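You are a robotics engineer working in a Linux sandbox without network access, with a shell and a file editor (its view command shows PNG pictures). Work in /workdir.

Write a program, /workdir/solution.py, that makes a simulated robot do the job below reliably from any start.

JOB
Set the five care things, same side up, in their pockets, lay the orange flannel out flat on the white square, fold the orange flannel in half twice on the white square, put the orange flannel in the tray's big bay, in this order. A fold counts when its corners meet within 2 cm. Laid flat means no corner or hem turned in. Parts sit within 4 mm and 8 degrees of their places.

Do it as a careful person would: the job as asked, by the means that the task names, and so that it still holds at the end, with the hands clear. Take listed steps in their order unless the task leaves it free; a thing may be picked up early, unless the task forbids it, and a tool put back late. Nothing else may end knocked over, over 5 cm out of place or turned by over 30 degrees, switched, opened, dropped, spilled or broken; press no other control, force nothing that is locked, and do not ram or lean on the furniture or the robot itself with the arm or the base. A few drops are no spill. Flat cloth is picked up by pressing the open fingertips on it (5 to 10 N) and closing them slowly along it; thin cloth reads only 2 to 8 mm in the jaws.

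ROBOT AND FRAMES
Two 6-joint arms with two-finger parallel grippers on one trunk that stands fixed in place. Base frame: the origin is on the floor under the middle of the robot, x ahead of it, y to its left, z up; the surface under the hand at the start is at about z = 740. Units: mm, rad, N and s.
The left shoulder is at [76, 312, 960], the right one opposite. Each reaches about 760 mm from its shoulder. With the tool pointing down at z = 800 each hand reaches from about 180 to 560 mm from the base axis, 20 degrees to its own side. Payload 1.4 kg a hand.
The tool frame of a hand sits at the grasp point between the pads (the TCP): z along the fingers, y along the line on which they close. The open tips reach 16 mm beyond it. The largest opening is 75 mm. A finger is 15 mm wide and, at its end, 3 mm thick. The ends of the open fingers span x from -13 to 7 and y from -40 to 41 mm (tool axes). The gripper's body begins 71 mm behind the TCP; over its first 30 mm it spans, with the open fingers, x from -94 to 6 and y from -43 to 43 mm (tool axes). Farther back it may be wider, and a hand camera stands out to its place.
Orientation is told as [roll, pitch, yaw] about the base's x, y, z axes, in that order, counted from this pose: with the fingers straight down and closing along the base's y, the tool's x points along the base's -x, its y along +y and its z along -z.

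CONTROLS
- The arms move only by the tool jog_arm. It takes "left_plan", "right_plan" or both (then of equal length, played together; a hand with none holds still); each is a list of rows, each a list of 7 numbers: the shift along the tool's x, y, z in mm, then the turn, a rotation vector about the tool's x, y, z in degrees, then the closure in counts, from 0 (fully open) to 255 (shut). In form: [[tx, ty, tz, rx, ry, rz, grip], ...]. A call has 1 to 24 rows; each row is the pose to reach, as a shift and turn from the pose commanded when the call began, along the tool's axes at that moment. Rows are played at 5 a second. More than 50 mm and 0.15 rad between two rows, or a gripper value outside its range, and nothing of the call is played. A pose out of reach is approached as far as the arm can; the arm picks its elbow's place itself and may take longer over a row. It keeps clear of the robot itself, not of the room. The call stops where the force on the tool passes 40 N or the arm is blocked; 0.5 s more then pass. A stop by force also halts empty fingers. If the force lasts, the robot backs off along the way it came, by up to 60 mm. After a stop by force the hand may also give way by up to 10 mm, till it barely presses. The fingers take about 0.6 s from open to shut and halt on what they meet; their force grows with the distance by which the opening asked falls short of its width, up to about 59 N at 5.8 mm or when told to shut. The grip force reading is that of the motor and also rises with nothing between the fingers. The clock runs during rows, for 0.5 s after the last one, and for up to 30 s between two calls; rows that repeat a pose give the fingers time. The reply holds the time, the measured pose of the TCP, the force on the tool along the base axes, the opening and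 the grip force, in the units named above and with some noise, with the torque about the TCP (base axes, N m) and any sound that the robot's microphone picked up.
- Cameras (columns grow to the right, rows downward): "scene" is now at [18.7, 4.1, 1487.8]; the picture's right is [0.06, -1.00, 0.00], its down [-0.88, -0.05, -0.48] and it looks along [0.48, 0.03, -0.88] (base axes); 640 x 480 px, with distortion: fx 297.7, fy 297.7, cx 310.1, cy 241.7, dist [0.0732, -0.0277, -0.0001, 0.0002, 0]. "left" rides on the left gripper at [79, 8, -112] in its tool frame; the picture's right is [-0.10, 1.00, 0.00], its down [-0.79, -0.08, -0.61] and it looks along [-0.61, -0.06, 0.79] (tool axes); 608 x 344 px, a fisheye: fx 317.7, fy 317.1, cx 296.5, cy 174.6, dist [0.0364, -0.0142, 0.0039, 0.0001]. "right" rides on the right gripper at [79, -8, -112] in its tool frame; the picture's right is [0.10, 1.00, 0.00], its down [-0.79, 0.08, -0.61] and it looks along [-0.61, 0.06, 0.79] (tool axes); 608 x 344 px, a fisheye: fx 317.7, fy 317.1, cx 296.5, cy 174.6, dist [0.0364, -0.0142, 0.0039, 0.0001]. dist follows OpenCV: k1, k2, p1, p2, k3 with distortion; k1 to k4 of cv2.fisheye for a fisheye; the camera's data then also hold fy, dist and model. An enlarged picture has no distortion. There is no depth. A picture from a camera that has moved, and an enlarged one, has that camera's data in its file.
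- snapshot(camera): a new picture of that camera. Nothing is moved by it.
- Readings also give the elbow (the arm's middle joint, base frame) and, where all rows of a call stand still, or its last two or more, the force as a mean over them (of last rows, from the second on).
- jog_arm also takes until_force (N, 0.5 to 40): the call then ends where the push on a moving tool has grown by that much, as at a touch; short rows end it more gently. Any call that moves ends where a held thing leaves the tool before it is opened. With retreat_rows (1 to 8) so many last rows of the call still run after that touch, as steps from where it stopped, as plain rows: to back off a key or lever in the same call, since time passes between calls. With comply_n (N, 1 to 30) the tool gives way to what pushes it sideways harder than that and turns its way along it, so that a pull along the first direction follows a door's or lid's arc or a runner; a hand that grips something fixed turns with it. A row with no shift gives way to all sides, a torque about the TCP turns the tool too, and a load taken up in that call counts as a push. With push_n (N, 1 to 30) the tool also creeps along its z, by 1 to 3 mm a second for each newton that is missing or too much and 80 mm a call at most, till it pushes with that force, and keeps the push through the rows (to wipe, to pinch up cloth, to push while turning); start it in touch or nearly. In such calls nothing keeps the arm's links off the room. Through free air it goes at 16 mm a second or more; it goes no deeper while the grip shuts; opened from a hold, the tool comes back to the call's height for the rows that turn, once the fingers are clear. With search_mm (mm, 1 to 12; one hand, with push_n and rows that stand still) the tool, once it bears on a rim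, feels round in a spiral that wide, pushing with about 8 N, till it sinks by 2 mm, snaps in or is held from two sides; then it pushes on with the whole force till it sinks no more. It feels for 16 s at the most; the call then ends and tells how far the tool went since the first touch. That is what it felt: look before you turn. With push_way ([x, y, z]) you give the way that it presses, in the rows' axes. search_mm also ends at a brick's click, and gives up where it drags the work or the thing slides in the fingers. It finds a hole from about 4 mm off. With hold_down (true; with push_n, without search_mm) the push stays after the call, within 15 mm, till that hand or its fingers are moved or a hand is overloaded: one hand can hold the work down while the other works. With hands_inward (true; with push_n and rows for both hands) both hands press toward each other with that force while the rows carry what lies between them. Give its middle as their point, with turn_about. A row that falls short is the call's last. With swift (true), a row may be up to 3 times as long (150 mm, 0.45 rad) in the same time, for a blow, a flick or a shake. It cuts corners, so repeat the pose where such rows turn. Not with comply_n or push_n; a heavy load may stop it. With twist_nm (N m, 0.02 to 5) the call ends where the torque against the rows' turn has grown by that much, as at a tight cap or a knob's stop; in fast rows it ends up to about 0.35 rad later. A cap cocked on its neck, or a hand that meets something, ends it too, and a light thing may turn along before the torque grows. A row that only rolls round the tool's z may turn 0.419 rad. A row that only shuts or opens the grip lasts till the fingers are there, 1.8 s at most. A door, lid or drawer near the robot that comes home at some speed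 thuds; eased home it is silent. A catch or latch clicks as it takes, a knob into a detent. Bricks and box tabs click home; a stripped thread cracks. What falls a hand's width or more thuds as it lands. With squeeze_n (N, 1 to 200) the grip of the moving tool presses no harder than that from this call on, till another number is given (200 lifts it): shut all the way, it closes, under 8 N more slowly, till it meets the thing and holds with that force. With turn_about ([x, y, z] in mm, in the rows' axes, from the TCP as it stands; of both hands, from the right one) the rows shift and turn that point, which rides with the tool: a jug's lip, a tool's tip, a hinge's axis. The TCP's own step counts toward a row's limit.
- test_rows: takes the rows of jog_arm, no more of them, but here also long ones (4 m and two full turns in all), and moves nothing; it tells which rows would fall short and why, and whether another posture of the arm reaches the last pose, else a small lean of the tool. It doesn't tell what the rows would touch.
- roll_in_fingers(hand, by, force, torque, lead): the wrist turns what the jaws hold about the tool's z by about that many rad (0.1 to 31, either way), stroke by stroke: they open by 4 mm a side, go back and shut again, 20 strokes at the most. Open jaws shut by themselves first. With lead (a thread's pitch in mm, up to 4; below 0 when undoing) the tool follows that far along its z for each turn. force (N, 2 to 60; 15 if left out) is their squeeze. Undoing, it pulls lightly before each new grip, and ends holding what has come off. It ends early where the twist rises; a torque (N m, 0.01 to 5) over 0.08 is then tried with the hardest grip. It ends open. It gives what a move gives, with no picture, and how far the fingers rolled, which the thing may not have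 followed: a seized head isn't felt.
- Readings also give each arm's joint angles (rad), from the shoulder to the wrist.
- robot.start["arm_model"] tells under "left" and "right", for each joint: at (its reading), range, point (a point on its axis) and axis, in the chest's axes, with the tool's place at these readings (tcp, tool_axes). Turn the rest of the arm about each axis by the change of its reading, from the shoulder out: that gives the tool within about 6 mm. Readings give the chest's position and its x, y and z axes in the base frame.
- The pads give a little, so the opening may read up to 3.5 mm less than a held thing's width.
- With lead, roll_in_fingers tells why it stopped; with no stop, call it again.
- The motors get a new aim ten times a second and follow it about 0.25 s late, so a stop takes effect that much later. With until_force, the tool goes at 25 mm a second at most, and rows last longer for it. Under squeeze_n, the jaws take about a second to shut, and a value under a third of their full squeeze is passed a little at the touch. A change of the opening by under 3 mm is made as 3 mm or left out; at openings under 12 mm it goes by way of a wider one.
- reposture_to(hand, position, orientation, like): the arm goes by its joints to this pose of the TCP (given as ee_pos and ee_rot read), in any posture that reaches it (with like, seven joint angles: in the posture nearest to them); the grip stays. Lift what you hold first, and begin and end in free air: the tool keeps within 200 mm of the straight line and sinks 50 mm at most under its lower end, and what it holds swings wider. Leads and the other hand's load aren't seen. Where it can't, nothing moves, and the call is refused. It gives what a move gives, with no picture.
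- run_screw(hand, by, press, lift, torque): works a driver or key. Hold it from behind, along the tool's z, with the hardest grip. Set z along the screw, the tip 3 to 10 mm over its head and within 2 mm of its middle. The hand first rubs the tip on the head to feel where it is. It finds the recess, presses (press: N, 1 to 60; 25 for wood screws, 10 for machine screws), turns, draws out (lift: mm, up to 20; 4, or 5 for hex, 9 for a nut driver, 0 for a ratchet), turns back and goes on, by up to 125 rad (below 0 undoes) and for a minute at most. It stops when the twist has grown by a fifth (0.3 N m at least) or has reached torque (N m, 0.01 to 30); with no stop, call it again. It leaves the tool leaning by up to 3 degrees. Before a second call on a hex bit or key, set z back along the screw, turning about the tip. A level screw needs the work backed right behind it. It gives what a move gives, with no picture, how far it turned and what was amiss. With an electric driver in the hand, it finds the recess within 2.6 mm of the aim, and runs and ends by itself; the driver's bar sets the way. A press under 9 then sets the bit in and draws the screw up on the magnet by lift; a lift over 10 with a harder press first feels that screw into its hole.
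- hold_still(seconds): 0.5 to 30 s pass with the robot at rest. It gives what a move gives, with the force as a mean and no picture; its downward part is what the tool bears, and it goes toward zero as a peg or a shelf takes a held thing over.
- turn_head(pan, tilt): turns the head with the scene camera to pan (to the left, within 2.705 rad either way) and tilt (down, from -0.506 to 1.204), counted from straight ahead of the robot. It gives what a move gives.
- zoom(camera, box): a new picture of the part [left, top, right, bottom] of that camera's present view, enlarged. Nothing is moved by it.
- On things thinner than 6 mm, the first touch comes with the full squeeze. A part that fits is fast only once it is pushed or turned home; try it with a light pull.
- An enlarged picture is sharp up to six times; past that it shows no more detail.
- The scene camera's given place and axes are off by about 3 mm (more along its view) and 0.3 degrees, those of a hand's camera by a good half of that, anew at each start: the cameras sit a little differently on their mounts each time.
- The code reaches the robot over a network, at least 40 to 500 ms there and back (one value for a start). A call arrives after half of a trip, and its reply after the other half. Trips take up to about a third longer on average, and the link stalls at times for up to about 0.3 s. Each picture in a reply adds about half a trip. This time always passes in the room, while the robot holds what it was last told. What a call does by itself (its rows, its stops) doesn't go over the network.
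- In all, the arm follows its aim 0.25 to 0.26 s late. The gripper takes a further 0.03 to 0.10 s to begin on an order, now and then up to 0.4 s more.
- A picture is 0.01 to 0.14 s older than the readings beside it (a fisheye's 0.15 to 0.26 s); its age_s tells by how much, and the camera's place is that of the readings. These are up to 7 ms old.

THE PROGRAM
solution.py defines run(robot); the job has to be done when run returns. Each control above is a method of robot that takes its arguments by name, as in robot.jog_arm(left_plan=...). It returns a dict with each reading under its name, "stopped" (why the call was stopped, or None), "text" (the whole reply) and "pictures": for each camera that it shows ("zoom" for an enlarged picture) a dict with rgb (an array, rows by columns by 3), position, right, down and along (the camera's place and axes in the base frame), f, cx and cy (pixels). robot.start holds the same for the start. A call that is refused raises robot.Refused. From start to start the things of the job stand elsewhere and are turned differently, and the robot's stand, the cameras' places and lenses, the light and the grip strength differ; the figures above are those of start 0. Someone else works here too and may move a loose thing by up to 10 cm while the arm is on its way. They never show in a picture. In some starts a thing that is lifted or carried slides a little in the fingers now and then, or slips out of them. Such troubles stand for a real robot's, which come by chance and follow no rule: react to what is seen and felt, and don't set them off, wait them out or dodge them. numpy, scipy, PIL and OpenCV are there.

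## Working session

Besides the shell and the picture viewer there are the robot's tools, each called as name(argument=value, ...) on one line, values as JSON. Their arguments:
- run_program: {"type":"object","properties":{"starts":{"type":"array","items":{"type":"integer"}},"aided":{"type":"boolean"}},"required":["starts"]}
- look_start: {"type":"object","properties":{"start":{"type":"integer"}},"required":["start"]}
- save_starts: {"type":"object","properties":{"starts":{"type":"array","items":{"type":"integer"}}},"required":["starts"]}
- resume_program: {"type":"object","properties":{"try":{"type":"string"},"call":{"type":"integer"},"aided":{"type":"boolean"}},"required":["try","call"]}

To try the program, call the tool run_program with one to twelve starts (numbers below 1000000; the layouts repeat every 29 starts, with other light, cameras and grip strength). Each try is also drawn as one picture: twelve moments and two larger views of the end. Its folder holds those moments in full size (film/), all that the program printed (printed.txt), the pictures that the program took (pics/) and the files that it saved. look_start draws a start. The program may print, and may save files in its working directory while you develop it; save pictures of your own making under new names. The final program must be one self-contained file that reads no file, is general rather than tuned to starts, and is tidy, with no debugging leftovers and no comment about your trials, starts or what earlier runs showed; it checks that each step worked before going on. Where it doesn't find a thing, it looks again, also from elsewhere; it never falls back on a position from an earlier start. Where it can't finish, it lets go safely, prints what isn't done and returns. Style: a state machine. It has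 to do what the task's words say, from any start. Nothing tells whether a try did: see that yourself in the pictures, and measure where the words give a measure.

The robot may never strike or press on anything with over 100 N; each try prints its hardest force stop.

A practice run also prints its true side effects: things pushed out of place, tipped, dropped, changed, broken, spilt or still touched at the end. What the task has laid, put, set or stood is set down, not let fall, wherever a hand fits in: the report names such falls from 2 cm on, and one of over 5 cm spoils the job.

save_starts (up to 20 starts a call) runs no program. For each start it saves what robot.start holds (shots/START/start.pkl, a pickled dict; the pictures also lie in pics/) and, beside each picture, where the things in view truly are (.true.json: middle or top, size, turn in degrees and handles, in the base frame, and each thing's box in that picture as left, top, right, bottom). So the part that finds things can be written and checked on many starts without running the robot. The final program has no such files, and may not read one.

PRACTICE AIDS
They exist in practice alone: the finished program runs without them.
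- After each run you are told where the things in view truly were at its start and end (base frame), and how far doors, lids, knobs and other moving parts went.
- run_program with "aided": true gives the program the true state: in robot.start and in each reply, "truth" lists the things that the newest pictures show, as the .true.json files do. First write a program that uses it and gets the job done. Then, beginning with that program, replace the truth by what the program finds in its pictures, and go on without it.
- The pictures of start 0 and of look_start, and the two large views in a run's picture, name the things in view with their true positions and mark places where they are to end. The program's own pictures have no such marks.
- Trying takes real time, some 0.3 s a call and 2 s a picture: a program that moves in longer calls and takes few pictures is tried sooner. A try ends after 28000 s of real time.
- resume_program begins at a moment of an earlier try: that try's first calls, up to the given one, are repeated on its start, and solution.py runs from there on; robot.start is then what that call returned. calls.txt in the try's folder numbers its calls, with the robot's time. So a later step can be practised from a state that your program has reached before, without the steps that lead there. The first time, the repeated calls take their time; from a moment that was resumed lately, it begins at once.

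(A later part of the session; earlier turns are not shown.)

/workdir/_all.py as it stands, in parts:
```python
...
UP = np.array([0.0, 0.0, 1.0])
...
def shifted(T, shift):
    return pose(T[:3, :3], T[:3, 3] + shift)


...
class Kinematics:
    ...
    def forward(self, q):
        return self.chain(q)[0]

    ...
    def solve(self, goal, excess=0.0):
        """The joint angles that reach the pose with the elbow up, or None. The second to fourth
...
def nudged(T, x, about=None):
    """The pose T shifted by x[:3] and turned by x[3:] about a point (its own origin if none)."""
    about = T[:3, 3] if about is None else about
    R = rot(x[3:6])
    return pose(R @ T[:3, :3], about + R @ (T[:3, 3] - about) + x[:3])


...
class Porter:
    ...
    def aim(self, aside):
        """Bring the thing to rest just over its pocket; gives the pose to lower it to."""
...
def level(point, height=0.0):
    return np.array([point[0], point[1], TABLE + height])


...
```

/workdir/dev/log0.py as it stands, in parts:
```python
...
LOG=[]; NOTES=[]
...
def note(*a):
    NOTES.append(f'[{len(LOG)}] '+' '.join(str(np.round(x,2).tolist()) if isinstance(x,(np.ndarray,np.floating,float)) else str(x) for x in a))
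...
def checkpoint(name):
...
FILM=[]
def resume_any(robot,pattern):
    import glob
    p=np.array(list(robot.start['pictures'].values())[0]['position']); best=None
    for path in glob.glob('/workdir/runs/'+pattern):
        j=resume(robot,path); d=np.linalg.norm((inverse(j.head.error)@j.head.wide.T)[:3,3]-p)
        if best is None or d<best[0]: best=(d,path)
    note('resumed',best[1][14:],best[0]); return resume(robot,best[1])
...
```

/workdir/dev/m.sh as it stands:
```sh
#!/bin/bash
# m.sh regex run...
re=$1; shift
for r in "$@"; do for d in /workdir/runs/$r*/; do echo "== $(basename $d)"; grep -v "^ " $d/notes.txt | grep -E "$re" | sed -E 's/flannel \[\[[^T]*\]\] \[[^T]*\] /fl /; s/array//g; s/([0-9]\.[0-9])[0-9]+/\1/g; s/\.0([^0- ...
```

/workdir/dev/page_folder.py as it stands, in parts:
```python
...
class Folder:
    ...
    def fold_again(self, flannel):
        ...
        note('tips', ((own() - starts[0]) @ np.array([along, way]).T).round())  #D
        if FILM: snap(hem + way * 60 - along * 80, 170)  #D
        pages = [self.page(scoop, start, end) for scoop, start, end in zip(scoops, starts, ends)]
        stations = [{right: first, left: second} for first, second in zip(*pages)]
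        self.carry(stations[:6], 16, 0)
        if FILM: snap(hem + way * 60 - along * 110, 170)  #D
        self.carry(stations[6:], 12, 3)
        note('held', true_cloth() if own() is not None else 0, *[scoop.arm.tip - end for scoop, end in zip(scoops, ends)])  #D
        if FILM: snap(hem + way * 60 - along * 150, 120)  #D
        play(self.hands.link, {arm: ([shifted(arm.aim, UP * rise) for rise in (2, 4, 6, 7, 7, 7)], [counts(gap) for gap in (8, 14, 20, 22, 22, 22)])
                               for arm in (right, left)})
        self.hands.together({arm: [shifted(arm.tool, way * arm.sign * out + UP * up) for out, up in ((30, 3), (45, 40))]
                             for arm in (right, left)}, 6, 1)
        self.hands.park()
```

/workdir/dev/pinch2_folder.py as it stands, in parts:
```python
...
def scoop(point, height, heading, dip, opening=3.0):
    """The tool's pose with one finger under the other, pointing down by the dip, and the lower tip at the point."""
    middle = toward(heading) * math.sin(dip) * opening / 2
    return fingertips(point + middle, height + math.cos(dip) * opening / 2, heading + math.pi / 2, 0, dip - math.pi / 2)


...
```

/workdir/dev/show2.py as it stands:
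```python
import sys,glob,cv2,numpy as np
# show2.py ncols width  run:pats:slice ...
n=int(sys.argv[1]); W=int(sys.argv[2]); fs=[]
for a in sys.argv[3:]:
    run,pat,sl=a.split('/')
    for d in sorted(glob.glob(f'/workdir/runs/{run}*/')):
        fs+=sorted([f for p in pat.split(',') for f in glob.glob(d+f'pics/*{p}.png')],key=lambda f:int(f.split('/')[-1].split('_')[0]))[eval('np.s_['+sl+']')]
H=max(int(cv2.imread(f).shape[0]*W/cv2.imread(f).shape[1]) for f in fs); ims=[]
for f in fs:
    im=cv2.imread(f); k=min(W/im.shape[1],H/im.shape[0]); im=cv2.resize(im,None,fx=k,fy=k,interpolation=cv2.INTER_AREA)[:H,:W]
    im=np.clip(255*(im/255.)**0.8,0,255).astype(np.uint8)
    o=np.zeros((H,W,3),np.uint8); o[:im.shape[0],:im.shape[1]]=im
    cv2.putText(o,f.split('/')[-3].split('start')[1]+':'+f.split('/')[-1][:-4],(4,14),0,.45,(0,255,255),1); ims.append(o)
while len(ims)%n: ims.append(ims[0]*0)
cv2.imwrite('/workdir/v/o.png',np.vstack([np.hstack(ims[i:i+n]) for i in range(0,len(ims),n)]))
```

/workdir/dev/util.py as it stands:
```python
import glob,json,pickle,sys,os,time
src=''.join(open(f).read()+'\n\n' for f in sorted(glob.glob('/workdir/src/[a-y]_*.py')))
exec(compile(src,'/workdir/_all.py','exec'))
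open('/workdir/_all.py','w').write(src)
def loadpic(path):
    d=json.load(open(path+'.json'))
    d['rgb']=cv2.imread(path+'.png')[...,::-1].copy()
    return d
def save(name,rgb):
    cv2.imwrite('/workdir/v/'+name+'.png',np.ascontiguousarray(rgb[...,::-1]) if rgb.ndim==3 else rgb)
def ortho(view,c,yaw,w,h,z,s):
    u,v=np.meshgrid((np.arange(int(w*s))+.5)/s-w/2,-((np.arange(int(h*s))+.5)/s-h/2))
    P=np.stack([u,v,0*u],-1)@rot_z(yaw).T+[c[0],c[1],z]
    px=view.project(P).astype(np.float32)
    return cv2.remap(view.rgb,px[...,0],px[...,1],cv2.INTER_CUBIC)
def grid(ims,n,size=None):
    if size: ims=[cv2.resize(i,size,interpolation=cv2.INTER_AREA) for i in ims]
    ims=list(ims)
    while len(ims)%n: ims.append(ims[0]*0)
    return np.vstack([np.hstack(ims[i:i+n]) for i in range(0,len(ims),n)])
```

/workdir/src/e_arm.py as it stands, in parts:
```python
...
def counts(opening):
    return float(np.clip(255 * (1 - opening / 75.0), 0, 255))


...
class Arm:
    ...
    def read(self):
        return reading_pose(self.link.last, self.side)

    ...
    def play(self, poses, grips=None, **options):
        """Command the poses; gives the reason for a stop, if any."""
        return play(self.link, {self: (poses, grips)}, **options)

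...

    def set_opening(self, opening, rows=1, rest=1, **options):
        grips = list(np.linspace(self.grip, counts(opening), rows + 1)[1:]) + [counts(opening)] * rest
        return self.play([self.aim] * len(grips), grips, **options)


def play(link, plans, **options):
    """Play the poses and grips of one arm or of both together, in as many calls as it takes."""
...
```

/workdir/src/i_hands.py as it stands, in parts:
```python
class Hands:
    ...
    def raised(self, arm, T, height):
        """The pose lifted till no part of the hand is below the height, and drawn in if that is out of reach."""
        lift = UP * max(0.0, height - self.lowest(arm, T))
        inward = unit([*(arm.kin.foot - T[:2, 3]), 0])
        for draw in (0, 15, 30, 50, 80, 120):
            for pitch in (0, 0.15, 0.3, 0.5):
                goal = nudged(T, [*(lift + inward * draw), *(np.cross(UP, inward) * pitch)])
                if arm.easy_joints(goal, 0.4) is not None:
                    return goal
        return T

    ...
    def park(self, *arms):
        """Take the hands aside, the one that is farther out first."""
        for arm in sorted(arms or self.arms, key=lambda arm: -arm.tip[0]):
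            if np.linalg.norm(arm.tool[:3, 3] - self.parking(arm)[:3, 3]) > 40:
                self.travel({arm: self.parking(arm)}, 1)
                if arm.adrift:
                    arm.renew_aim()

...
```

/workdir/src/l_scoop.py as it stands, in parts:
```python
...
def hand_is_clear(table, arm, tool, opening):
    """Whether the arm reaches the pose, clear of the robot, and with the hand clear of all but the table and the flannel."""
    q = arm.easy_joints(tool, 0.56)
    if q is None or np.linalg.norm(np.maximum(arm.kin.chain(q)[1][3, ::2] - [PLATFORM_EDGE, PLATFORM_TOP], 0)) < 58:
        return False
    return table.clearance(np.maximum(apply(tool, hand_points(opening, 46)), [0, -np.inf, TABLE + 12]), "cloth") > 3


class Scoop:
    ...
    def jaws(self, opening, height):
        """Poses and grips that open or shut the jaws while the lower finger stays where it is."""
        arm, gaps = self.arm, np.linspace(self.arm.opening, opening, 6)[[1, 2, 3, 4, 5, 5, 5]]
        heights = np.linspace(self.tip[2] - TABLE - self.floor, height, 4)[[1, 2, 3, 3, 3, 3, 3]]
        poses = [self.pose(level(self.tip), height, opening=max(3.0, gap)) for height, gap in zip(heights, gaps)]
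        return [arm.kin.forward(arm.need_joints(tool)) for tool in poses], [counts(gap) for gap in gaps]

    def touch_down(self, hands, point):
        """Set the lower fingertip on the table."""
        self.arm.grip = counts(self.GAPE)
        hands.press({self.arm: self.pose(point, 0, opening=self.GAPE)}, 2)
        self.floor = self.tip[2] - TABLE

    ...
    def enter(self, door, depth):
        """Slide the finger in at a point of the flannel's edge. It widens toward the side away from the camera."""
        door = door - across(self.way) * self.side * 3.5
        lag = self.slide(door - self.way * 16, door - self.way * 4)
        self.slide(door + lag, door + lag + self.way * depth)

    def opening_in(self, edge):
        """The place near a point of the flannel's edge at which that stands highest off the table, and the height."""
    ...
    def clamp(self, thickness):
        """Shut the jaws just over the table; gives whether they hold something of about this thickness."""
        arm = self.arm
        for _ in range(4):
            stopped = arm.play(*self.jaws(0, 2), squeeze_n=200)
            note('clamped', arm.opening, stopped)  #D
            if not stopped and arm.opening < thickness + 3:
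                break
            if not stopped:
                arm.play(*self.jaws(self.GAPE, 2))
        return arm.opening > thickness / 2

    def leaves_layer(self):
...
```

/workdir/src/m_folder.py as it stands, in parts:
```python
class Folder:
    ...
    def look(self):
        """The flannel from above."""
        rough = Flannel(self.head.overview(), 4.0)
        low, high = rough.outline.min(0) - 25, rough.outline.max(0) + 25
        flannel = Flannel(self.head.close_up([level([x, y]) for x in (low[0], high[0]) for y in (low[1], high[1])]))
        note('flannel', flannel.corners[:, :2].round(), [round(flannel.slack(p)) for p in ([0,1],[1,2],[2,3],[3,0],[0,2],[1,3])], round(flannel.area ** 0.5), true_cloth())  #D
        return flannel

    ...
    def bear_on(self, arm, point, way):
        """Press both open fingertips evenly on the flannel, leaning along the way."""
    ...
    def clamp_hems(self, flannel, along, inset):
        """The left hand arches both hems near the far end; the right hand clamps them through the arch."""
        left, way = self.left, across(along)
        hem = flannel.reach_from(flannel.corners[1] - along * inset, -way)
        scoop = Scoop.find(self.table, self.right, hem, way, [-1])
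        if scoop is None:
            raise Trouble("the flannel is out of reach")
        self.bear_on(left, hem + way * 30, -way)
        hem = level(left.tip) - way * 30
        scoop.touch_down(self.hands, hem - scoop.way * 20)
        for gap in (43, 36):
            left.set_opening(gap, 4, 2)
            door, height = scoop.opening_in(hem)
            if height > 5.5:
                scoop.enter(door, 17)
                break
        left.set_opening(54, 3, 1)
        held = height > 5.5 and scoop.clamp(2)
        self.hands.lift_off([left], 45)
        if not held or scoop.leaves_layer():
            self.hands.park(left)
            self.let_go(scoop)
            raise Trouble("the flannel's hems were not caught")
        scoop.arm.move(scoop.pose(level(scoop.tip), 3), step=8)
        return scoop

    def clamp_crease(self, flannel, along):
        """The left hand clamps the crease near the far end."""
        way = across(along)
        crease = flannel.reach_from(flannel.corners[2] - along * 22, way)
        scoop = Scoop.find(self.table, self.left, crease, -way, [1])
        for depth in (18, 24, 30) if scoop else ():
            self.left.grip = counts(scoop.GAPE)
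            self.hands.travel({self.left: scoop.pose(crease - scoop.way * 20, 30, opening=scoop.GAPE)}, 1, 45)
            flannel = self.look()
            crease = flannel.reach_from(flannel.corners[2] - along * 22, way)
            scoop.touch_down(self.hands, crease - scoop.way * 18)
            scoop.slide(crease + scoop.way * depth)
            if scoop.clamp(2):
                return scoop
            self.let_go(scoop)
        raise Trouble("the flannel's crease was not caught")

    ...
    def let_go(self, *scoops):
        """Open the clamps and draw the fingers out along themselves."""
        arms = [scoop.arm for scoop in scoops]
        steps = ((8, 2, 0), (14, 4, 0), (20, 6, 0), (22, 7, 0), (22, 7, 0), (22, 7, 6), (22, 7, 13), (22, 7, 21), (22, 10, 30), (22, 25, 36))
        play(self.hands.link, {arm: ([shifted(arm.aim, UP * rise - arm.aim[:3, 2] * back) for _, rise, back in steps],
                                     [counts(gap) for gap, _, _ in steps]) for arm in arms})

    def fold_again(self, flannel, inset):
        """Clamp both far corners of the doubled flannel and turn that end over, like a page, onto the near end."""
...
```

View /workdir/v/o.png

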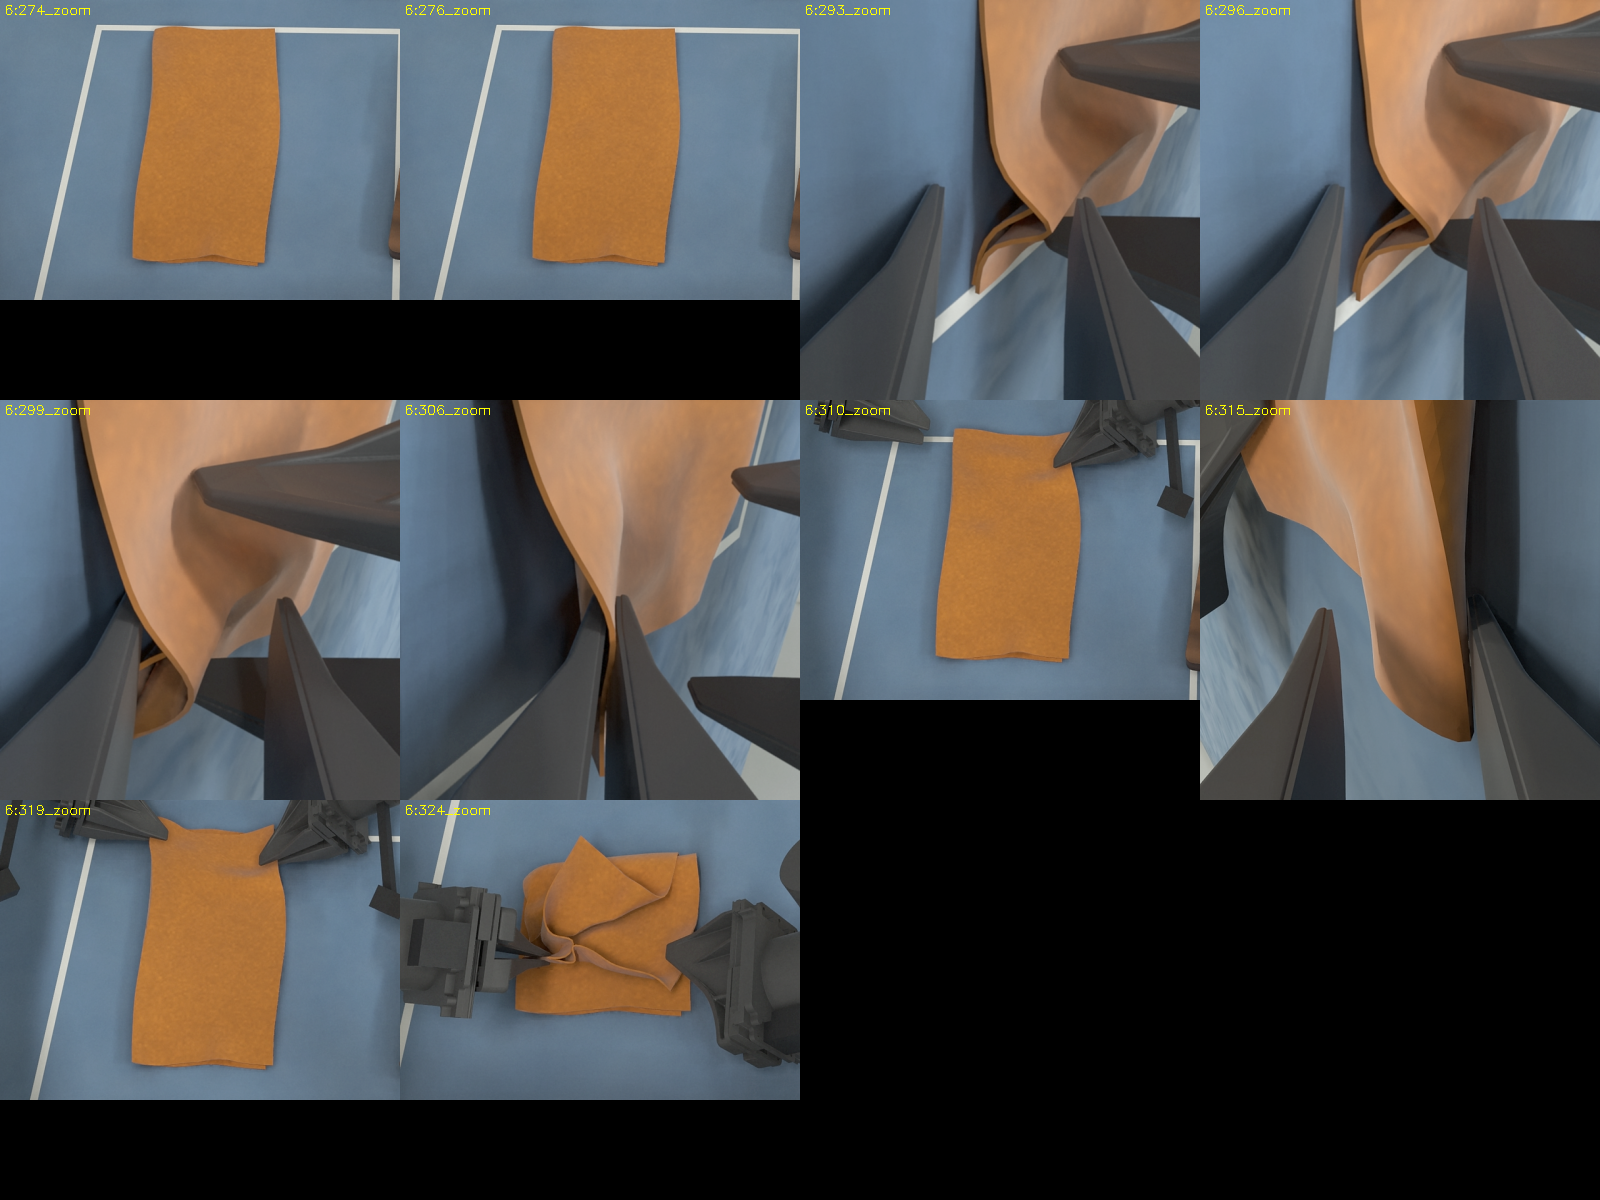

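```bash
cd /workdir; python3 - <<'E'
import pickle,glob,numpy as np,collections
D=collections.defaultdict(list)
for d in sorted(glob.glob('/workdir/runs/*/')):
    if int(d.split('/')[-2][:3])<85: continue
    try: st,LOG,_=pickle.load(open(d+'log.pkl','rb'))
    except Exception: continue
    prev={'left':75,'right':75}
    for n,k,r in LOG:
        if 'left_ee_pos' not in r: continue
        for s in prev:
            p=k.get(s+'_plan')
            if p and p[-1][6]==255 and prev[s]>4 and 1<r[s+'_opening']<5 and not r['stopped']:
                g=[x[6] for x in p]; i=g.index(255); 
                step=round((255-g[i-1])*75/255) if i else -round(prev[s])
                mv=i>0 and np.abs(np.array(p[i][:3])-p[i-1][:3]).max()>0.01
                D[(step,mv,k.get('squeeze_n'),'push' if 'push_n' in k else '')].append(round(r[s+'_grasp_force']))
            prev[s]=r[s+'_opening']
for k in sorted(D,key=str): print(k,D[k])
E
```

```text
(-4, False, None, '') [12, 13, 16, 9, 9]
(-4, False, None, 'push') [10]
(-5, False, None, '') [56]
(-6, False, None, '') [56]
(2, np.False_, 200, '') [51, 51]
(3, np.False_, 200, '') [56, 56, 56, 56, 21, 56, 51, 50, 14, 14, 37]
(4, np.False_, 200, '') [34, 33, 57, 27, 11, 56, 34, 32, 18, 10, 51, 57, 6, 6, 34, 44, 56, 26]
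(5, np.True_, 200, '') [56, 51, 56, 50, 7, 56, 14, 56, 15, 56, 51, 8, 57, 14, 57]
(6, np.True_, 200, '') [56, 50, 56, 51, 56, 8]
```

```bash
cd /workdir; cat src/b_kin.py; cat dev/t14.py; sed -n 1,200p dev/data.py; sed -n 95,177p src/f_scene.py
```

```text
class Kinematics:
    """One arm's chain of six turning joints, in the base frame."""

    def __init__(self, start, side):
        model = start["arm_model"][side]
        self.used = [i for i, axis in enumerate(model["axis"]) if np.linalg.norm(axis) > 0.5]
        u, _, vt = np.linalg.svd(np.array(start["chest axes"], float).T)
        chest = pose(u @ vt, start["chest position"])
        self.at = np.array(model["at"])[self.used]
        self.range = np.array(model["range"])[self.used]
        self.points = apply(chest, np.array(model["point"])[self.used])
        self.axes = np.array([unit(a) for a in np.array(model["axis"])[self.used]]) @ chest[:3, :3].T
        u, _, vt = np.linalg.svd(np.array(model["tool_axes"], float).T)
        self.home = chest @ pose(u @ vt, model["tcp"])
        self.foot = self.points[0, :2]
        self.wrist = self.points[4] + self.axes[4] * ((self.points[5] - self.points[4]) @ self.axes[4])
        self.wrist_sense = np.sign(self.axes[1] @ np.cross(self.axes[4], self.axes[5]))

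    def chain(self, q):
        """The tool's pose, and each joint's point and axis, at the joint angles q."""
        T, points, axes = np.eye(4), [], []
        for angle, point, axis in zip(q - self.at, self.points, self.axes):
            points.append(apply(T, point))
            axes.append(T[:3, :3] @ axis)
            R = rot(axis * angle)
            T = T @ pose(R, point - R @ point)
        return T @ self.home, np.array(points), np.array(axes)

    def forward(self, q):
        return self.chain(q)[0]

    def jacobian(self, q):
        T, points, axes = self.chain(q)
        return T, np.hstack([np.cross(axes, T[:3, 3] - points), axes]).T

    def solve(self, goal, excess=0.0):
        """The joint angles that reach the pose with the elbow up, or None. The second to fourth
        joints are parallel, and the last two meet in the wrist."""
        (a1, n, a3, a4, a5, a6), (p1, p2, p3, p4) = self.axes, self.points[:4]
        move = goal @ inverse(self.home)
        wrist = apply(move, self.wrist)
        d1 = angle_about(a1, self.wrist - p1, wrist - p1)
        back = rot(-a1 * d1)
        R, wrist = back @ move[:3, :3], p1 + back @ (wrist - p1)
        d5 = (math.asin(np.clip(n @ R @ a6, -1, 1)) - math.asin(n @ a6)) * self.wrist_sense
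        R5 = rot(a5 * d5)
        pitch = angle_about(n, R5 @ a6, R @ a6)
        Rn = rot(n * pitch)
        d6 = angle_about(a6, a5, R5.T @ Rn.T @ R @ a5)
        span = wrist - Rn @ (self.wrist - p4) - p2
        upper, fore = p3 - p2, p4 - p3
        cosine = (span @ span - upper @ upper - fore @ fore) / (2 * math.sqrt((upper @ upper) * (fore @ fore)))
        if abs(cosine) > 1:
            return None
        bend = math.acos(cosine) - angle_about(n, upper, fore)
        d2 = angle_about(n, upper + rot(n * bend) @ fore, span)
        q = self.at + [d1, d2, bend * (n @ a3), (pitch - d2 - bend) * (n @ a4), d5, d6]
        middle = self.range.mean(1)
        q = middle + wrap(q - middle)
        return q if self.within(q, -excess) else None

    def within(self, q, margin):
        return (q > self.range[:, 0] + margin).all() and (q < self.range[:, 1] - margin).all()


def angle_about(axis, a, b):
    """The turn about the axis that takes a toward b."""
    cross = (a[1] * b[2] - a[2] * b[1], a[2] * b[0] - a[0] * b[2], a[0] * b[1] - a[1] * b[0])
    return math.atan2(axis @ cross, a @ b - (a @ axis) * (b @ axis))


def reading_pose(reply, side):
    R = Rotation.from_euler("xyz", reply[side + "_ee_rot"]).as_matrix() @ TOOL_DOWN
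    return pose(R, reply[side + "_ee_pos"])


def tool_axes(yaw, tilt=0.0, lean=0.0):
    """Fingers down, turned by yaw, then pointed forward by tilt and to the left by lean."""
    return rot_z(yaw) @ rot([lean, 0, 0]) @ rot([0, -tilt, 0]) @ TOOL_DOWN
exec(open('/workdir/dev/data.py').read())
import sys,types
N=[]
def note(*a): N.append(a)
def done_table(t):
    tb=true_table(t); tb.cloth=None; tb.things=[]
    for kind in KINDS:
        for p in kind.pockets: tb.things.append(Thing(kind,tb.pocket_pose(p),p))
    return tb
def folder(n):
    st,t=shot(n); H=Hands(Link(FakeRobot(st)),done_table(t)); return Folder(H,None)
if __name__=='__main__':
  for n in eval(sys.argv[1]):
    f=folder(n); L,R=f.left,f.right; N.clear()
    c=f.crease+[60,0,0]; fl=types.SimpleNamespace(middle=c,corners=c+np.array([[-60,-126,0],[60,-126,0],[60,126,0],[-60,126,0]]))
    P=f.strip_place(); w=[f.swing(a,fl,P) for a in (L,R)]
    out=[n,P[:2].round(),round(P[1]-f.table.square[1,3]),[float(a[2].round(2)) for a in N],all(w) and [round(hands_apart(a,b)) for a,b in zip(*w)][::5]]
    for th in eval(sys.argv[2]):
        al=toward(math.radians(th)); way=across(al); N.clear(); ok=[]
        for arm,inset in ((R,36),(L,26)):
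            p=P+way*arm.sign*40; S=f.scoop_at(arm,p+al*(126-inset)+way*arm.sign*20,-way*arm.sign,arm.sign)
            ok.append(S and round(wrap(S.heading-angle_of(-way*arm.sign)),1))
            try: S and f.page(S,p+al*(126-inset),p-al*(126-inset))
            except Trouble: N.append((0,0,'X'))
        out.append(f'|{ok} '+' '.join(','.join(f'{x:.2g}' if not isinstance(x,str) else x for x in a[2:]) for a in N[1::2]))
    print(*out)
exec(open('/workdir/dev/util.py').read())
def shot(n):
    st=pickle.load(open(f'/workdir/shots/{n}/start.pkl','rb'))
    t=json.load(open(glob.glob(f'/workdir/shots/{n}/pics/*scene.true.json')[0]))['things']
    return st,t
def tr(t,key): return [x for x in t if key in x['name'] and 'goal' not in x['name'] and ('bay' not in x['name'] or key=='bay')]
def runlog(run):
    d=glob.glob(f'/workdir/runs/{run}/')[0]
    st,LOG,extra=pickle.load(open(d+'log.pkl','rb'))
    fs=sorted(glob.glob(d+'pics/*.png'),key=lambda f:int(os.path.basename(f).split('_')[0]))
    fs=[f for f in fs if not os.path.basename(f).startswith('000_')]
    out=[];k=0;last=st
    for name,args,rec in LOG:
        if 'left_ee_pos' in rec: last=rec
        for c,p in (rec.get('pictures') or {}).items():
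            p=dict(p); p['rgb']=cv2.imread(fs[k])[...,::-1].copy(); k+=1
            out.append(dict(cam=c,args=args,pic=p,truth=rec.get('truth'),last=last,file=fs[k-1]))
    return st,out
KEY={'tin':TIN,'jar':JAR,'brush':BRUSH,'eraser':ERASER}
class FakeRobot:
    def __init__(s,st): s.start=st
def true_table(t):
    x=tr(t,'tray')[0]; tb=Table(flat_pose(*x['centre'][:2],math.radians(x['yaw'])),flat_pose(*tr(t,'square')[0]['top'][:2],0))
    for k,kind in KEY.items():
        for x in tr(t,k): tb.things.append(Thing(kind,flat_pose(*x['centre'][:2],math.radians(x['yaw']))))
    c=np.array(tr(t,'orange')[0]['own_corners'],np.float32)[:,:2]; (cx,cy),(w,h),a=cv2.minAreaRect(c.copy())
    tb.cloth=(flat_pose(cx,cy,math.radians(a)),(w+6,h+6,18))
    return tb
def fake_arms(st):
    link=Link(FakeRobot(st)); return [Arm(link,'left'),Arm(link,'right')]
class Replay:
    """a link that hands out the pictures of a run"""
    def __init__(s,pics): s.pics=list(pics)
    def call(s,name,**k):
        p=s.pics.pop(0); return {'pictures':{p['cam']:p['pic']}}
def note(*a): print(*[np.round(x,2) if isinstance(x,(float,np.ndarray)) else x for x in a])
def draw(v,edges,im=None,c=(255,0,0)):
    im=v.rgb.copy() if im is None else im
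    for p in v.project(edges.points): cv2.circle(im,(int(p[0]*8),int(p[1]*8)),6,c,-1,cv2.LINE_AA,3)
    return im
        self.link, self.error, self.wide = link, np.eye(4), None

    def overview(self):
        self.wide = View(self.link.call("snapshot", camera="scene")["pictures"]["scene"])
        self.wide.T = self.error @ self.wide.T
        self.wide.table = table_colour(self.wide)
        return self.wide

    def close_up(self, points):
        """An enlarged picture that shows all these points."""
        pixels = self.wide.project(np.asarray(points, float))
        low, high = pixels.min(0), pixels.max(0)
        half = min(79, math.ceil(max(14, *((high - low) / [8, 6] + 1)))) * np.array([4, 3])
        middle = np.clip((low + high) / 2, half, [640, 480] - half).round()
        box = [int(v) for v in (*(middle - half), *(middle + half))]
        view = View(self.link.call("zoom", camera="scene", box=box)["pictures"]["zoom"])
        view.T, view.table = self.error @ view.T, self.wide.table
        return view

    def close_up_of(self, T, size, margin=20):
        return self.close_up(apply(T, [[x * (size[0] / 2 + margin), y * (size[1] / 2 + margin), 10]
                                       for x in (-1, 1) for y in (-1, 1)]))

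    def guess_tray(self):
        grid = ground_grid(self.TABLE_LOW, self.TABLE_HIGH, TABLE + 14, 5.0)
        image = likeness(from_above(self.wide, tints(self.wide), grid), TRAY_TINT, (0.09, 0.12, 0.5))
        _, x, y, yaw = best_places(image, grid, TRAY_SIZE, 8, np.radians(np.arange(0, 180, 3.0)), 1, ring=(5, 25))[0]
        return flat_pose(x, y, yaw)

    def guess_square(self):
        grid = ground_grid(self.TABLE_LOW, self.TABLE_HIGH, TABLE, 4.0)
        bright = cv2.morphologyEx(np.log(self.wide.rgb.min(2) + np.float32(4)), cv2.MORPH_TOPHAT, np.ones((7, 7)))
        image = np.minimum(from_above(self.wide, bright, grid), 0.5)
        size = (SQUARE_OUTER, SQUARE_OUTER)
        _, x, y, yaw = best_places(image, grid, size, 0, np.radians(np.arange(-45, 45, 2.5)), 1, (-9, 2), (8, 16))[0]
        return flat_pose(x, y, yaw)

    @staticmethod
    def fit_flat(view, model, guess, reaches=(16, 12, 8, 6, 4, 3, 2, 1.5, 1), hidden=None):
        start = np.array([guess[0, 3], guess[1, 3], yaw_of(guess)])
        x, _, share, _ = fit_edges([(view, model, hidden)], lambda x, i: (flat_pose(*x), view.T), start,
                                   lambda x: (x - start) / [20, 20, 0.2], reaches)
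        return flat_pose(*x), share

    def find_tray(self):
        """The tray's pose, how well it matches, and the picture it was fitted in."""
        guess = self.guess_tray()
        view = self.close_up_of(guess, TRAY_SIZE, 30)
        fits = [self.fit_flat(view, tray_edges, guess @ pose(rot_z(turn), [0, 0, 0])) for turn in (0, math.pi)]
        return (*max(fits, key=lambda fit: fit[1]), view)

    def tape_edges(self, square, _):
        """The tape's edges, but for those behind the robot's own platform."""
        return TAPE[apply(square, TAPE.points)[:, 0] > self.TABLE_LOW[0] + 5]

    def find_square(self):
        guess = self.guess_square()
        view = self.close_up_of(guess, (SQUARE_OUTER, SQUARE_OUTER), 30)
        view.hidden = cloth_mask(view, 3)
        fits = [self.fit_flat(view, self.tape_edges, shifted(guess, [x, 0, 0]), (6, 4, 3, 2, 1.5, 1), view.hidden)
                for x in (0, -7, 7, -14, 14, -21, 21)]
        return (*max(fits, key=lambda fit: fit[1]), view)

    def find_fixtures(self):
        """The poses of the tray and of the square, or None. Their known sizes correct the camera's tilt and height."""
        self.overview()
        tray, tray_share, tray_view = self.find_tray()
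        square, square_share, square_view = self.find_square()
        note('fixtures', tray[:2, 3], tray_share, square[:2, 3], math.degrees(yaw_of(square)), square_share)  #D
        if tray_share < 0.45 or square_share < 0.45:
            return None
        views = [(tray_view, tray_edges, None), (square_view, self.tape_edges, square_view.hidden)]
        start = np.array([*tray[:2, 3], yaw_of(tray), *square[:2, 3], yaw_of(square), 0, 0, 0])
        pivot = (tray[:3, 3] + square[:3, 3]) / 2

        def camera_error(x):
            return nudged(np.eye(4), [0, 0, x[6], x[7], x[8], 0], pivot)

        x = fit_edges(views, lambda x, i: (flat_pose(*x[3 * i:3 * i + 3]), camera_error(x) @ views[i][0].T), start,
                      lambda x: (x - start) / [10, 10, 0.1, 10, 10, 0.1, 4, 0.005, 0.005], (2, 1.5, 1, 1))[0]
        self.error = camera_error(x) @ self.error
        note('camera', x[:2], x[3:5], math.degrees(x[5]), x[6], np.degrees(x[7:]))  #D
        return flat_pose(*x[:3]), flat_pose(*x[3:6])
```

```bash
cd /workdir; python3 - <<'E'
import re
def sub(f,a,b):
    s=open(f).read(); assert a in s,(f,a); open(f,'w').write(s.replace(a,b,1))
sub('src/e_arm.py','''    def set_opening(self''','''    def shut(self):
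        """Shut the nearly closed jaws on cloth in one go, since the last bit of a gradual closing gets lost."""
        for attempt in range(3):
            if attempt:
                self.play([self.aim] * 2, [counts(6)] * 2)
            self.play([self.aim] * 3, [255.0] * 3, squeeze_n=200)
            note('shut', self.side, self.opening, self.link.last[self.side + "_grasp_force"], self.link.last['stopped'])  #D
            if self.link.last[self.side + "_grasp_force"] > 30:
                break

    def within_limits(self, aim, margin=0.03):
        """The pose to command instead of one for which joints would have to pass their ends."""
        q = self.kin.solve(aim, 0.7)
        return aim if q is None else self.kin.forward(np.clip(q, self.kin.range[:, 0] + margin, self.kin.range[:, 1] - margin))

    def set_opening(self''')
sub('src/i_hands.py','''                goal = nudged(T, [*(lift + inward * draw), *(np.cross(UP, inward) * pitch)])
                if''','''                goal = arm.within_limits(nudged(T, [*(lift + inward * draw), *(np.cross(UP, inward) * pitch)]), 0.16)
                if''')
sub('src/l_scoop.py','''"cloth") > 3''','''"cloth") > 10''')
sub('src/l_scoop.py','''        for _ in range(4):
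            stopped = arm.play(*self.jaws(0, 2), squeeze_n=200)
            note('clamped', arm.opening, stopped)  #D
            if not stopped and arm.opening < thickness + 3:
                break
            if not stopped:
                arm.play(*self.jaws(self.GAPE, 2))
        return arm.opening > thickness / 2
''','''        for attempt in range(3):
            if attempt:
                arm.play(*self.jaws(self.GAPE, 2))
            arm.play(*self.jaws(thickness + 5, 2))
            arm.shut()
            if arm.opening < thickness + 4:
                break
        return arm.opening > thickness / 2
''')
sub('src/m_folder.py','''        self.bear_on(left, hem + way * 30, -way)
        hem = level(left.tip) - way * 30
        scoop.touch_down(self.hands, hem - scoop.way * 20)
        for gap in (43, 36):
            left.set_opening(gap, 4, 2)
            door, height = scoop.opening_in(hem)
            if height > 5.5:
                scoop.enter(door, 17)
                break
        left.set_opening(54, 3, 1)
        held = height > 5.5 and scoop.clamp(2)
''','''        self.bear_on(left, hem + way * P['depth'], -way)
        hem = level(left.tip) - way * P['depth']
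        scoop.touch_down(self.hands, hem - scoop.way * 20)
        for gap in P['gaps']:
            left.set_opening(gap, 4, 2)
            door, height = scoop.opening_in(hem)
            if height > 5.5:
                scoop.enter(door, P['slide'])
                break
        if P['reopen']:
            left.set_opening(54, 3, 1)
        held = height > 5.5 and scoop.clamp(2)
        if not P['reopen']:
            left.set_opening(54, 3, 1)
''')
s=open('src/m_folder.py').read().replace('along * 22','along * 15'); open('src/m_folder.py','w').write(s)
sub('src/m_folder.py','''        steps = ((8, 2, 0), (14, 4, 0), (20, 6, 0), (22, 7, 0), (22, 7, 0), (22, 7, 6), (22, 7, 13), (22, 7, 21), (22, 10, 30), (22, 25, 36))
        play(self.hands.link, {arm: ([shifted(arm.aim, UP * rise - arm.aim[:3, 2] * back) for _, rise, back in steps],
''','''        steps = ((8, 4, 0), (14, 8, 0), (20, 11, 0), (22, 12, 0), (22, 12, 0), (22, 11, 7), (22, 9, 14), (22, 7, 22), (22, 7, 32), (22, 20, 42))
        play(self.hands.link, {arm: ([arm.within_limits(shifted(arm.aim, UP * rise - arm.aim[:3, 2] * back)) for _, rise, back in steps],
''')
E
cat > dev/c2.py <<'E'
P={}
@guarded
def run(robot):
    j=resume_any(robot,'108_*/ck_turned.pkl'); f=j.folder; FILM.append(1)
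    P.update(depth=22,gaps=(37,32),slide=22,reopen=False)
    fl=f.look(); f.fold_again(fl,32); j.hands.park(); f.look(); checkpoint('f2')
E
dev/mk.sh dev/log0.py src/z_main.py dev/c2.py
```

```text
(no output)
```

resume_program(try="108_start6", call=229, aided=true)

```text
start 6: the program ran to its end; ended at 616 s after 59 calls; force stops 0; side effects: none; picture: runs/124_start6/film.png
truly, at the start (base frame, mm): wooden care tray middle [347.0, -151.0, 751.0], turned 83.0 degrees; small wax tin middle [298.0, 447.0, 753.0], turned -70.0 degrees; crepe eraser middle [304.0, -412.0, 754.0], turned 3.0 degrees; small wax tin middle [663.0, -275.0, 753.0], turned 16.0 degrees; cream jar middle [620.0, 274.0, 764.0], turned -89.0 degrees; welt brush middle [548.0, 495.0, 758.0], turned -154.0 degrees; orange flannel middle [491.0, 185.0, 749.0], its own corners [[398.0, 99.0, 741.0], [533.0, 30.0, 743.0], [588.0, 272.0, 741.0], [446.0, 336.0, 741.0]], 57% lying open; white square top [347.0, 180.0, 740.0], turned -90.0 degrees; tray's big bay top [339.0, -217.0, 745.0], turned 83.0 degrees
truly, at the end (base frame, mm): wooden care tray middle [347.0, -151.0, 751.0], turned 83.0 degrees; small wax tin middle [286.0, -78.0, 762.0], turned -161.0 degrees; crepe eraser middle [294.0, -11.0, 763.0], turned 83.0 degrees; small wax tin middle [423.0, -93.0, 762.0], turned 43.0 degrees; cream jar middle [355.0, -87.0, 773.0], turned -138.0 degrees; welt brush middle [399.0, -24.0, 767.0], turned -97.0 degrees; orange flannel middle [319.0, 206.0, 747.0], its own corners [[264.0, 136.0, 741.0], [269.0, 130.0, 743.0], [264.0, 139.0, 744.0], [346.0, 164.0, 754.0]], 27% lying open; white square top [347.0, 180.0, 740.0], turned -90.0 degrees;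 tray's big bay top [339.0, -217.0, 745.0], turned 83.0 degrees
```

```bash
cd /workdir; dev/m.sh '.' 124; python3 dev/show2.py 4 400 124/zoom/2:
```

```text
== 124_start6
[0] resumed 108_start6/ck_turned.pkl 0.0
[2] fl 180 TRUE1 gaps [3,-6] [2,-1] at [[248,146,741],[507,154,741]]
[5] sight left [-0.2,-2.9,1.3] [0.5,0.1,0.2] 0.8 317
[7] pressed (([-0.4,-0.2,2.3]),([-0.7,0.2,1.7]))
[8] pressed (([-0.3,-0.1,2.7]),([-1.4,1.2,4.6 ]))
[10] level 0 -0.1 [-0.7,3.6,16.3] [-0.7,-0,0.5]
[11] level -0 -0 [-0.1,3.5,15.4] [-0.8,-0,0.6]
[14] pressed (([-1.9,0.4,3.4]),([-3.1,-2.2,2.6]))
[16] opening -15 7.6 [-14,-14,-14,-14,9,8.5,7,8.5,7,4,2.5,3,3,3,2,1,0,-1,-2] 17.7
[19] slid 3.4 0.2 -2.5 [-2.6,-3.8,3.4]
[22] slid 3.4 -9.7 -3.4 [0.5,-15.5,5.9]
[26] shut right 1.7 54.8
[30] beneath 0.0
[36] fl 176 TRUE1 gaps [4,-7] [2,-2] at [[261,141,741],[499,163,746]]
[38] pressed (([-0.5,0.9,0.5]),([-2.9 ,-0.1,2.5]))
[39] slid 0.4 -6.9 -2.2 [1.6,4.6,1.4]
[43] shut left 2 49.9
[46] fl 176 TRUE1 gaps [4,-7] [2,-2] at [[261,141,741],[499,163,746]]
[46] flaps 120.7 -1.7 [[16,3],[23,4]] true [[-228,-7],[-224,-14],[13,-0],[11,2]]
[46] page right 0.1 0 0
[46] page right 0.2 0.1 0
[46] page left 0 0 0.1
[46] page left 0.2 0.9 0.2
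[50] held [-2.2,-6.6,-6.5] [3.3,-0.7,-1.4] [2.6,5.3,18] [-1.3,-0.8,9.1]
[51] snap TRUE2 max 91 rel [6,-6] [8,-1] [83,32] at [263,138,741]
[59] fl 124 TRUE2 max 88 rel [5,-6] [0,3] [82,28] at [264,136,741]
[59] checkpoint f2 59
```

View /workdir/v/o.png

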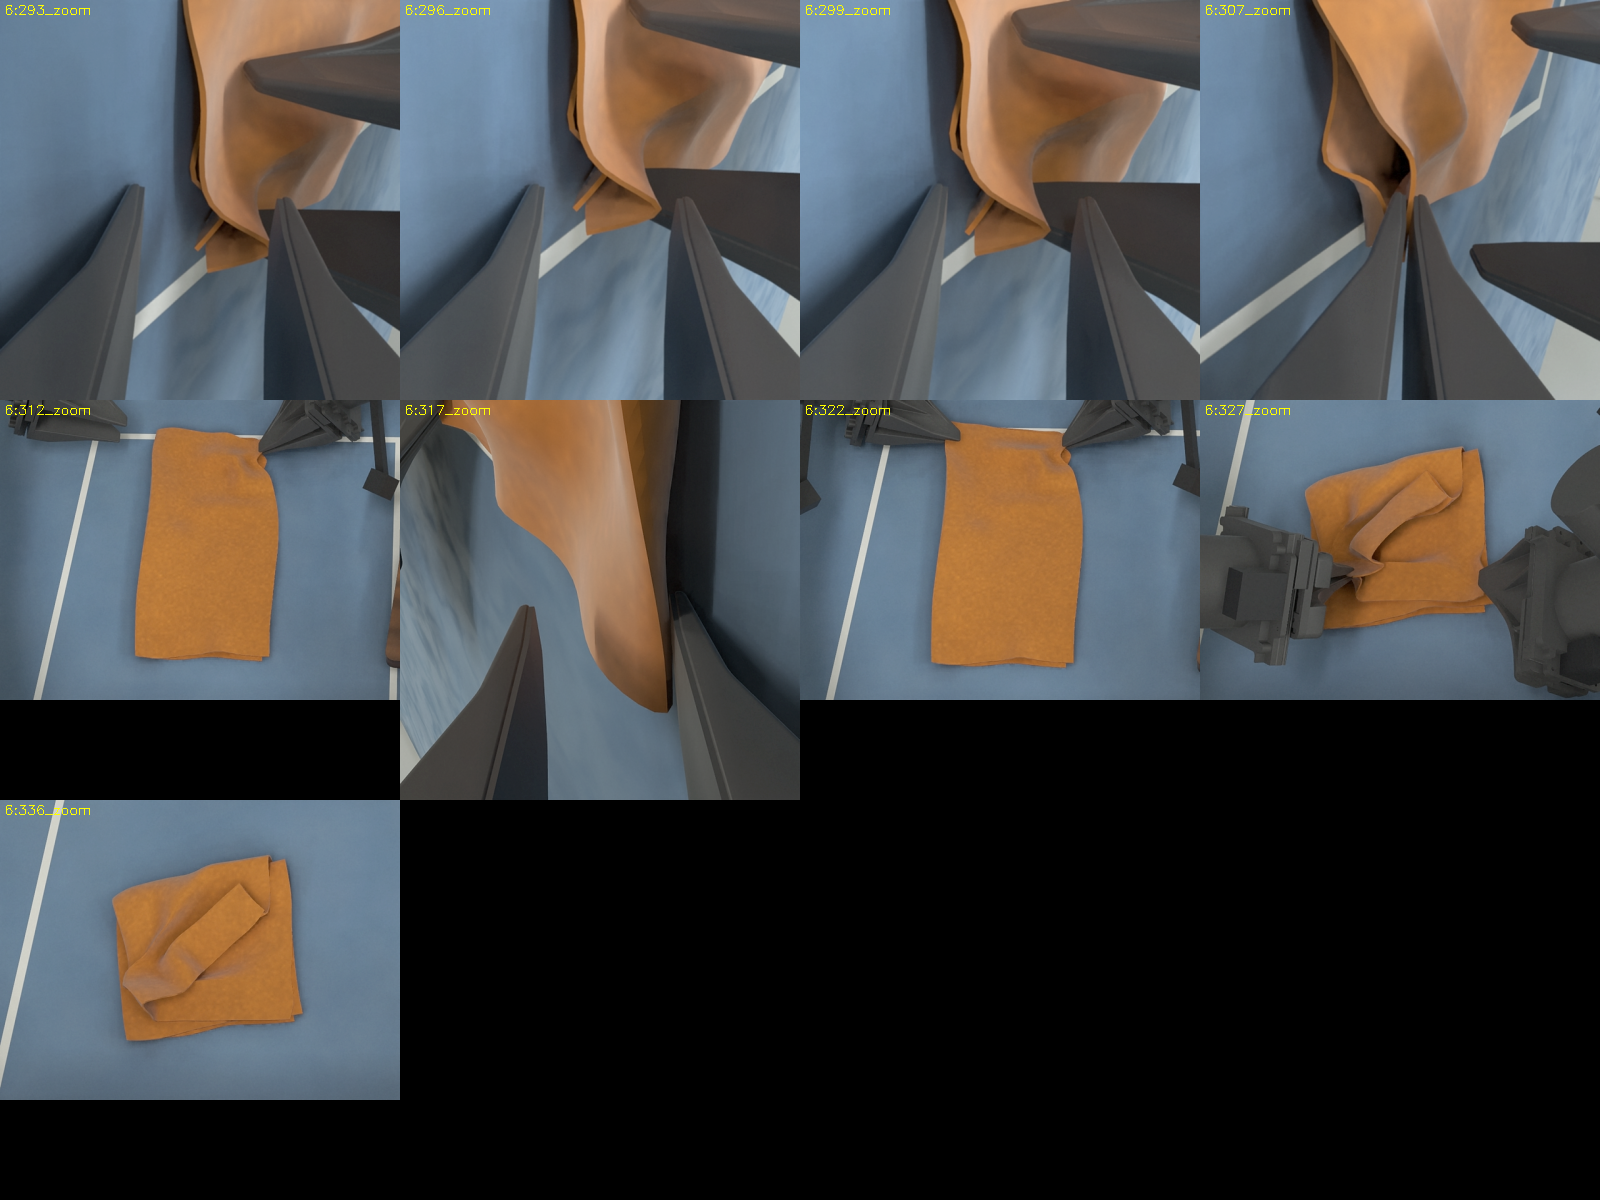

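```bash
cd /workdir; ls -la --time-style=+%H:%M dev/*_folder.py; for r in $(seq 63 124); do n=$(printf %03d $r); for d in runs/${n}_*/; do [ -f $d/notes.txt ] && echo "$(basename $d) $(date -r $d/notes.txt +%H:%M) $(grep -o 'TRUE2 max [0-9]*' $d/notes.txt | tail -1 | cut -c10-) $(grep -oE '^\[[0-9]+\] [a-z]+' $d/notes.txt | cut -d' ' -f2 | grep -vE 'flannel|sight|pressed|resumed|checkpoint|settle|snap' | uniq | head -9 | tr '\n' ' ')"; done; done | cut -c1-130
```

```text
-rw-r--r-- 1 agent agent  7837 13:23 dev/classic_folder.py
-rw-r--r-- 1 agent agent 11384 13:13 dev/old_folder.py
-rw-r--r-- 1 agent agent 22637 19:23 dev/page_folder.py
-rw-r--r-- 1 agent agent 11692 14:46 dev/pinch2_folder.py
-rw-r--r-- 1 agent agent 19469 16:35 dev/spin_folder.py
-rw-r--r-- 1 agent agent 17774 16:23 dev/tent_folder.py
-rw-r--r-- 1 agent agent 13266 13:55 dev/zip_folder.py
063_start14 14:12  46 ends pinched gather hang 
064_start14 14:15  23 ends pinched gather hang 
065_start14 14:17  57 ends pinched gather hang 
066_start14 14:20  
067_start14 14:23  gather 
068_start14 14:29  pinched hang drawn pinched hang drawn pinched hang 
069_start14 14:33  floor in clamp 
070_start14 14:35  floor in clamp floor clamp 
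071_start14 14:39  floor in clamp floor in clamp 
072_start14 14:42  37 go hang go 
073_start14 14:44  go 
074_start13 14:52  fixtures camera tray look spread drawn corners pinched corners 
074_start14 14:53  18 fixtures camera tray look spread drawn stretch drawn stretch 
074_start15 14:53  29 fixtures camera tray look spread drawn corners pinched corners 
074_start16 14:52  fixtures camera tray look spread drawn corners pinched corners 
074_start4 14:53  22 fixtures camera tray look spread drawn corners pinched corners 
074_start6 14:52  fixtures camera tray look spread drawn corners pinched corners 
075_start15 15:02  37 slid clamped slid clamped film held 
076_start15 15:05  
077_start15 15:16  ruck 
078_start15 15:22  slid clamped slid 
079_start15 15:29  slid clamped 
080_start15 15:33  start slid clamped 
081_start15 15:35  start pinched lifted half open 
082_start15 15:38  52 slid clamped slid clamped tips hang held 
083_start4 15:44  48 slid clamped slid clamped tips hang held 
084_start15 15:51  
085_start4 15:54  
086_start15 15:58  slid clamped clamp 
087_start4 15:59  slid clamped clamp 
088_start15 16:01  
089_start13 16:04  
090_start6 16:10  
091_start15 16:15  44 opening slid clamped slid clamped tips hang held 
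092_start4 16:18  34 opening slid clamped slid clamped tips hang held 
093_start13 16:22  48 opening slid clamped slid clamped tips hang held 
094_start15 16:25  
095_start13 16:32  fixtures camera tray look spread drawn corners pinched corners 
095_start15 16:33  fixtures camera tray look spread drawn corners pinched corners 
095_start4 16:32  fixtures camera tray look spread drawn corners pinched corners 
096_start15 16:40  turn opening slid clamped 
097_start15 16:45  turn opening slid clamped 
098_start4 16:50  turn opening slid clamped 
099_start15 16:53  
100_start15 16:54  roll r 
101_start15 16:59  turn tq r opening tq opening tq opening tq 
102_start4 17:03  turn tq r opening tq opening tq opening tq 
103_start13 17:09  turn 
104_start15 17:14  swing level opening slid clamped 
105_start15 17:17  
106_start15 17:21  
107_start15 17:26  
108_start13 17:51  fixtures camera tray look drawn tray look spot at 
108_start15 17:54  86 fixtures camera tray look spot at closed carry load 
108_start4 17:45  fixtures camera tray look spot at closed carry load 
108_start6 17:45  36 fixtures camera tray look spot at closed carry load 
109_start4 18:07  level g up 
110_start6 18:19  level g up 
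111_start4 18:21  level g up 
112_start6 18:24  level g up 
113_start4 18:28  29 level g eased shut up hang 
114_start15 18:31  38 level g eased shut up hang 
115_start4 18:42  g 
116_start15 18:52  g 
117_start13 19:03  16 pinched at g hang 
118_start13 19:06  76 pinched at g hang 
119_start13 19:09  223 pinched at g hang 
120_start13 19:12  30 pinched at g hang 
121_start13 19:15  27 pinched at g hang 
122_start6 19:27  level opening slid clamped beneath 
123_start6 19:32  151 level opening slid clamped beneath slid clamped flaps page 
124_start6 19:43  88 level opening slid shut beneath slid shut flaps page 
```

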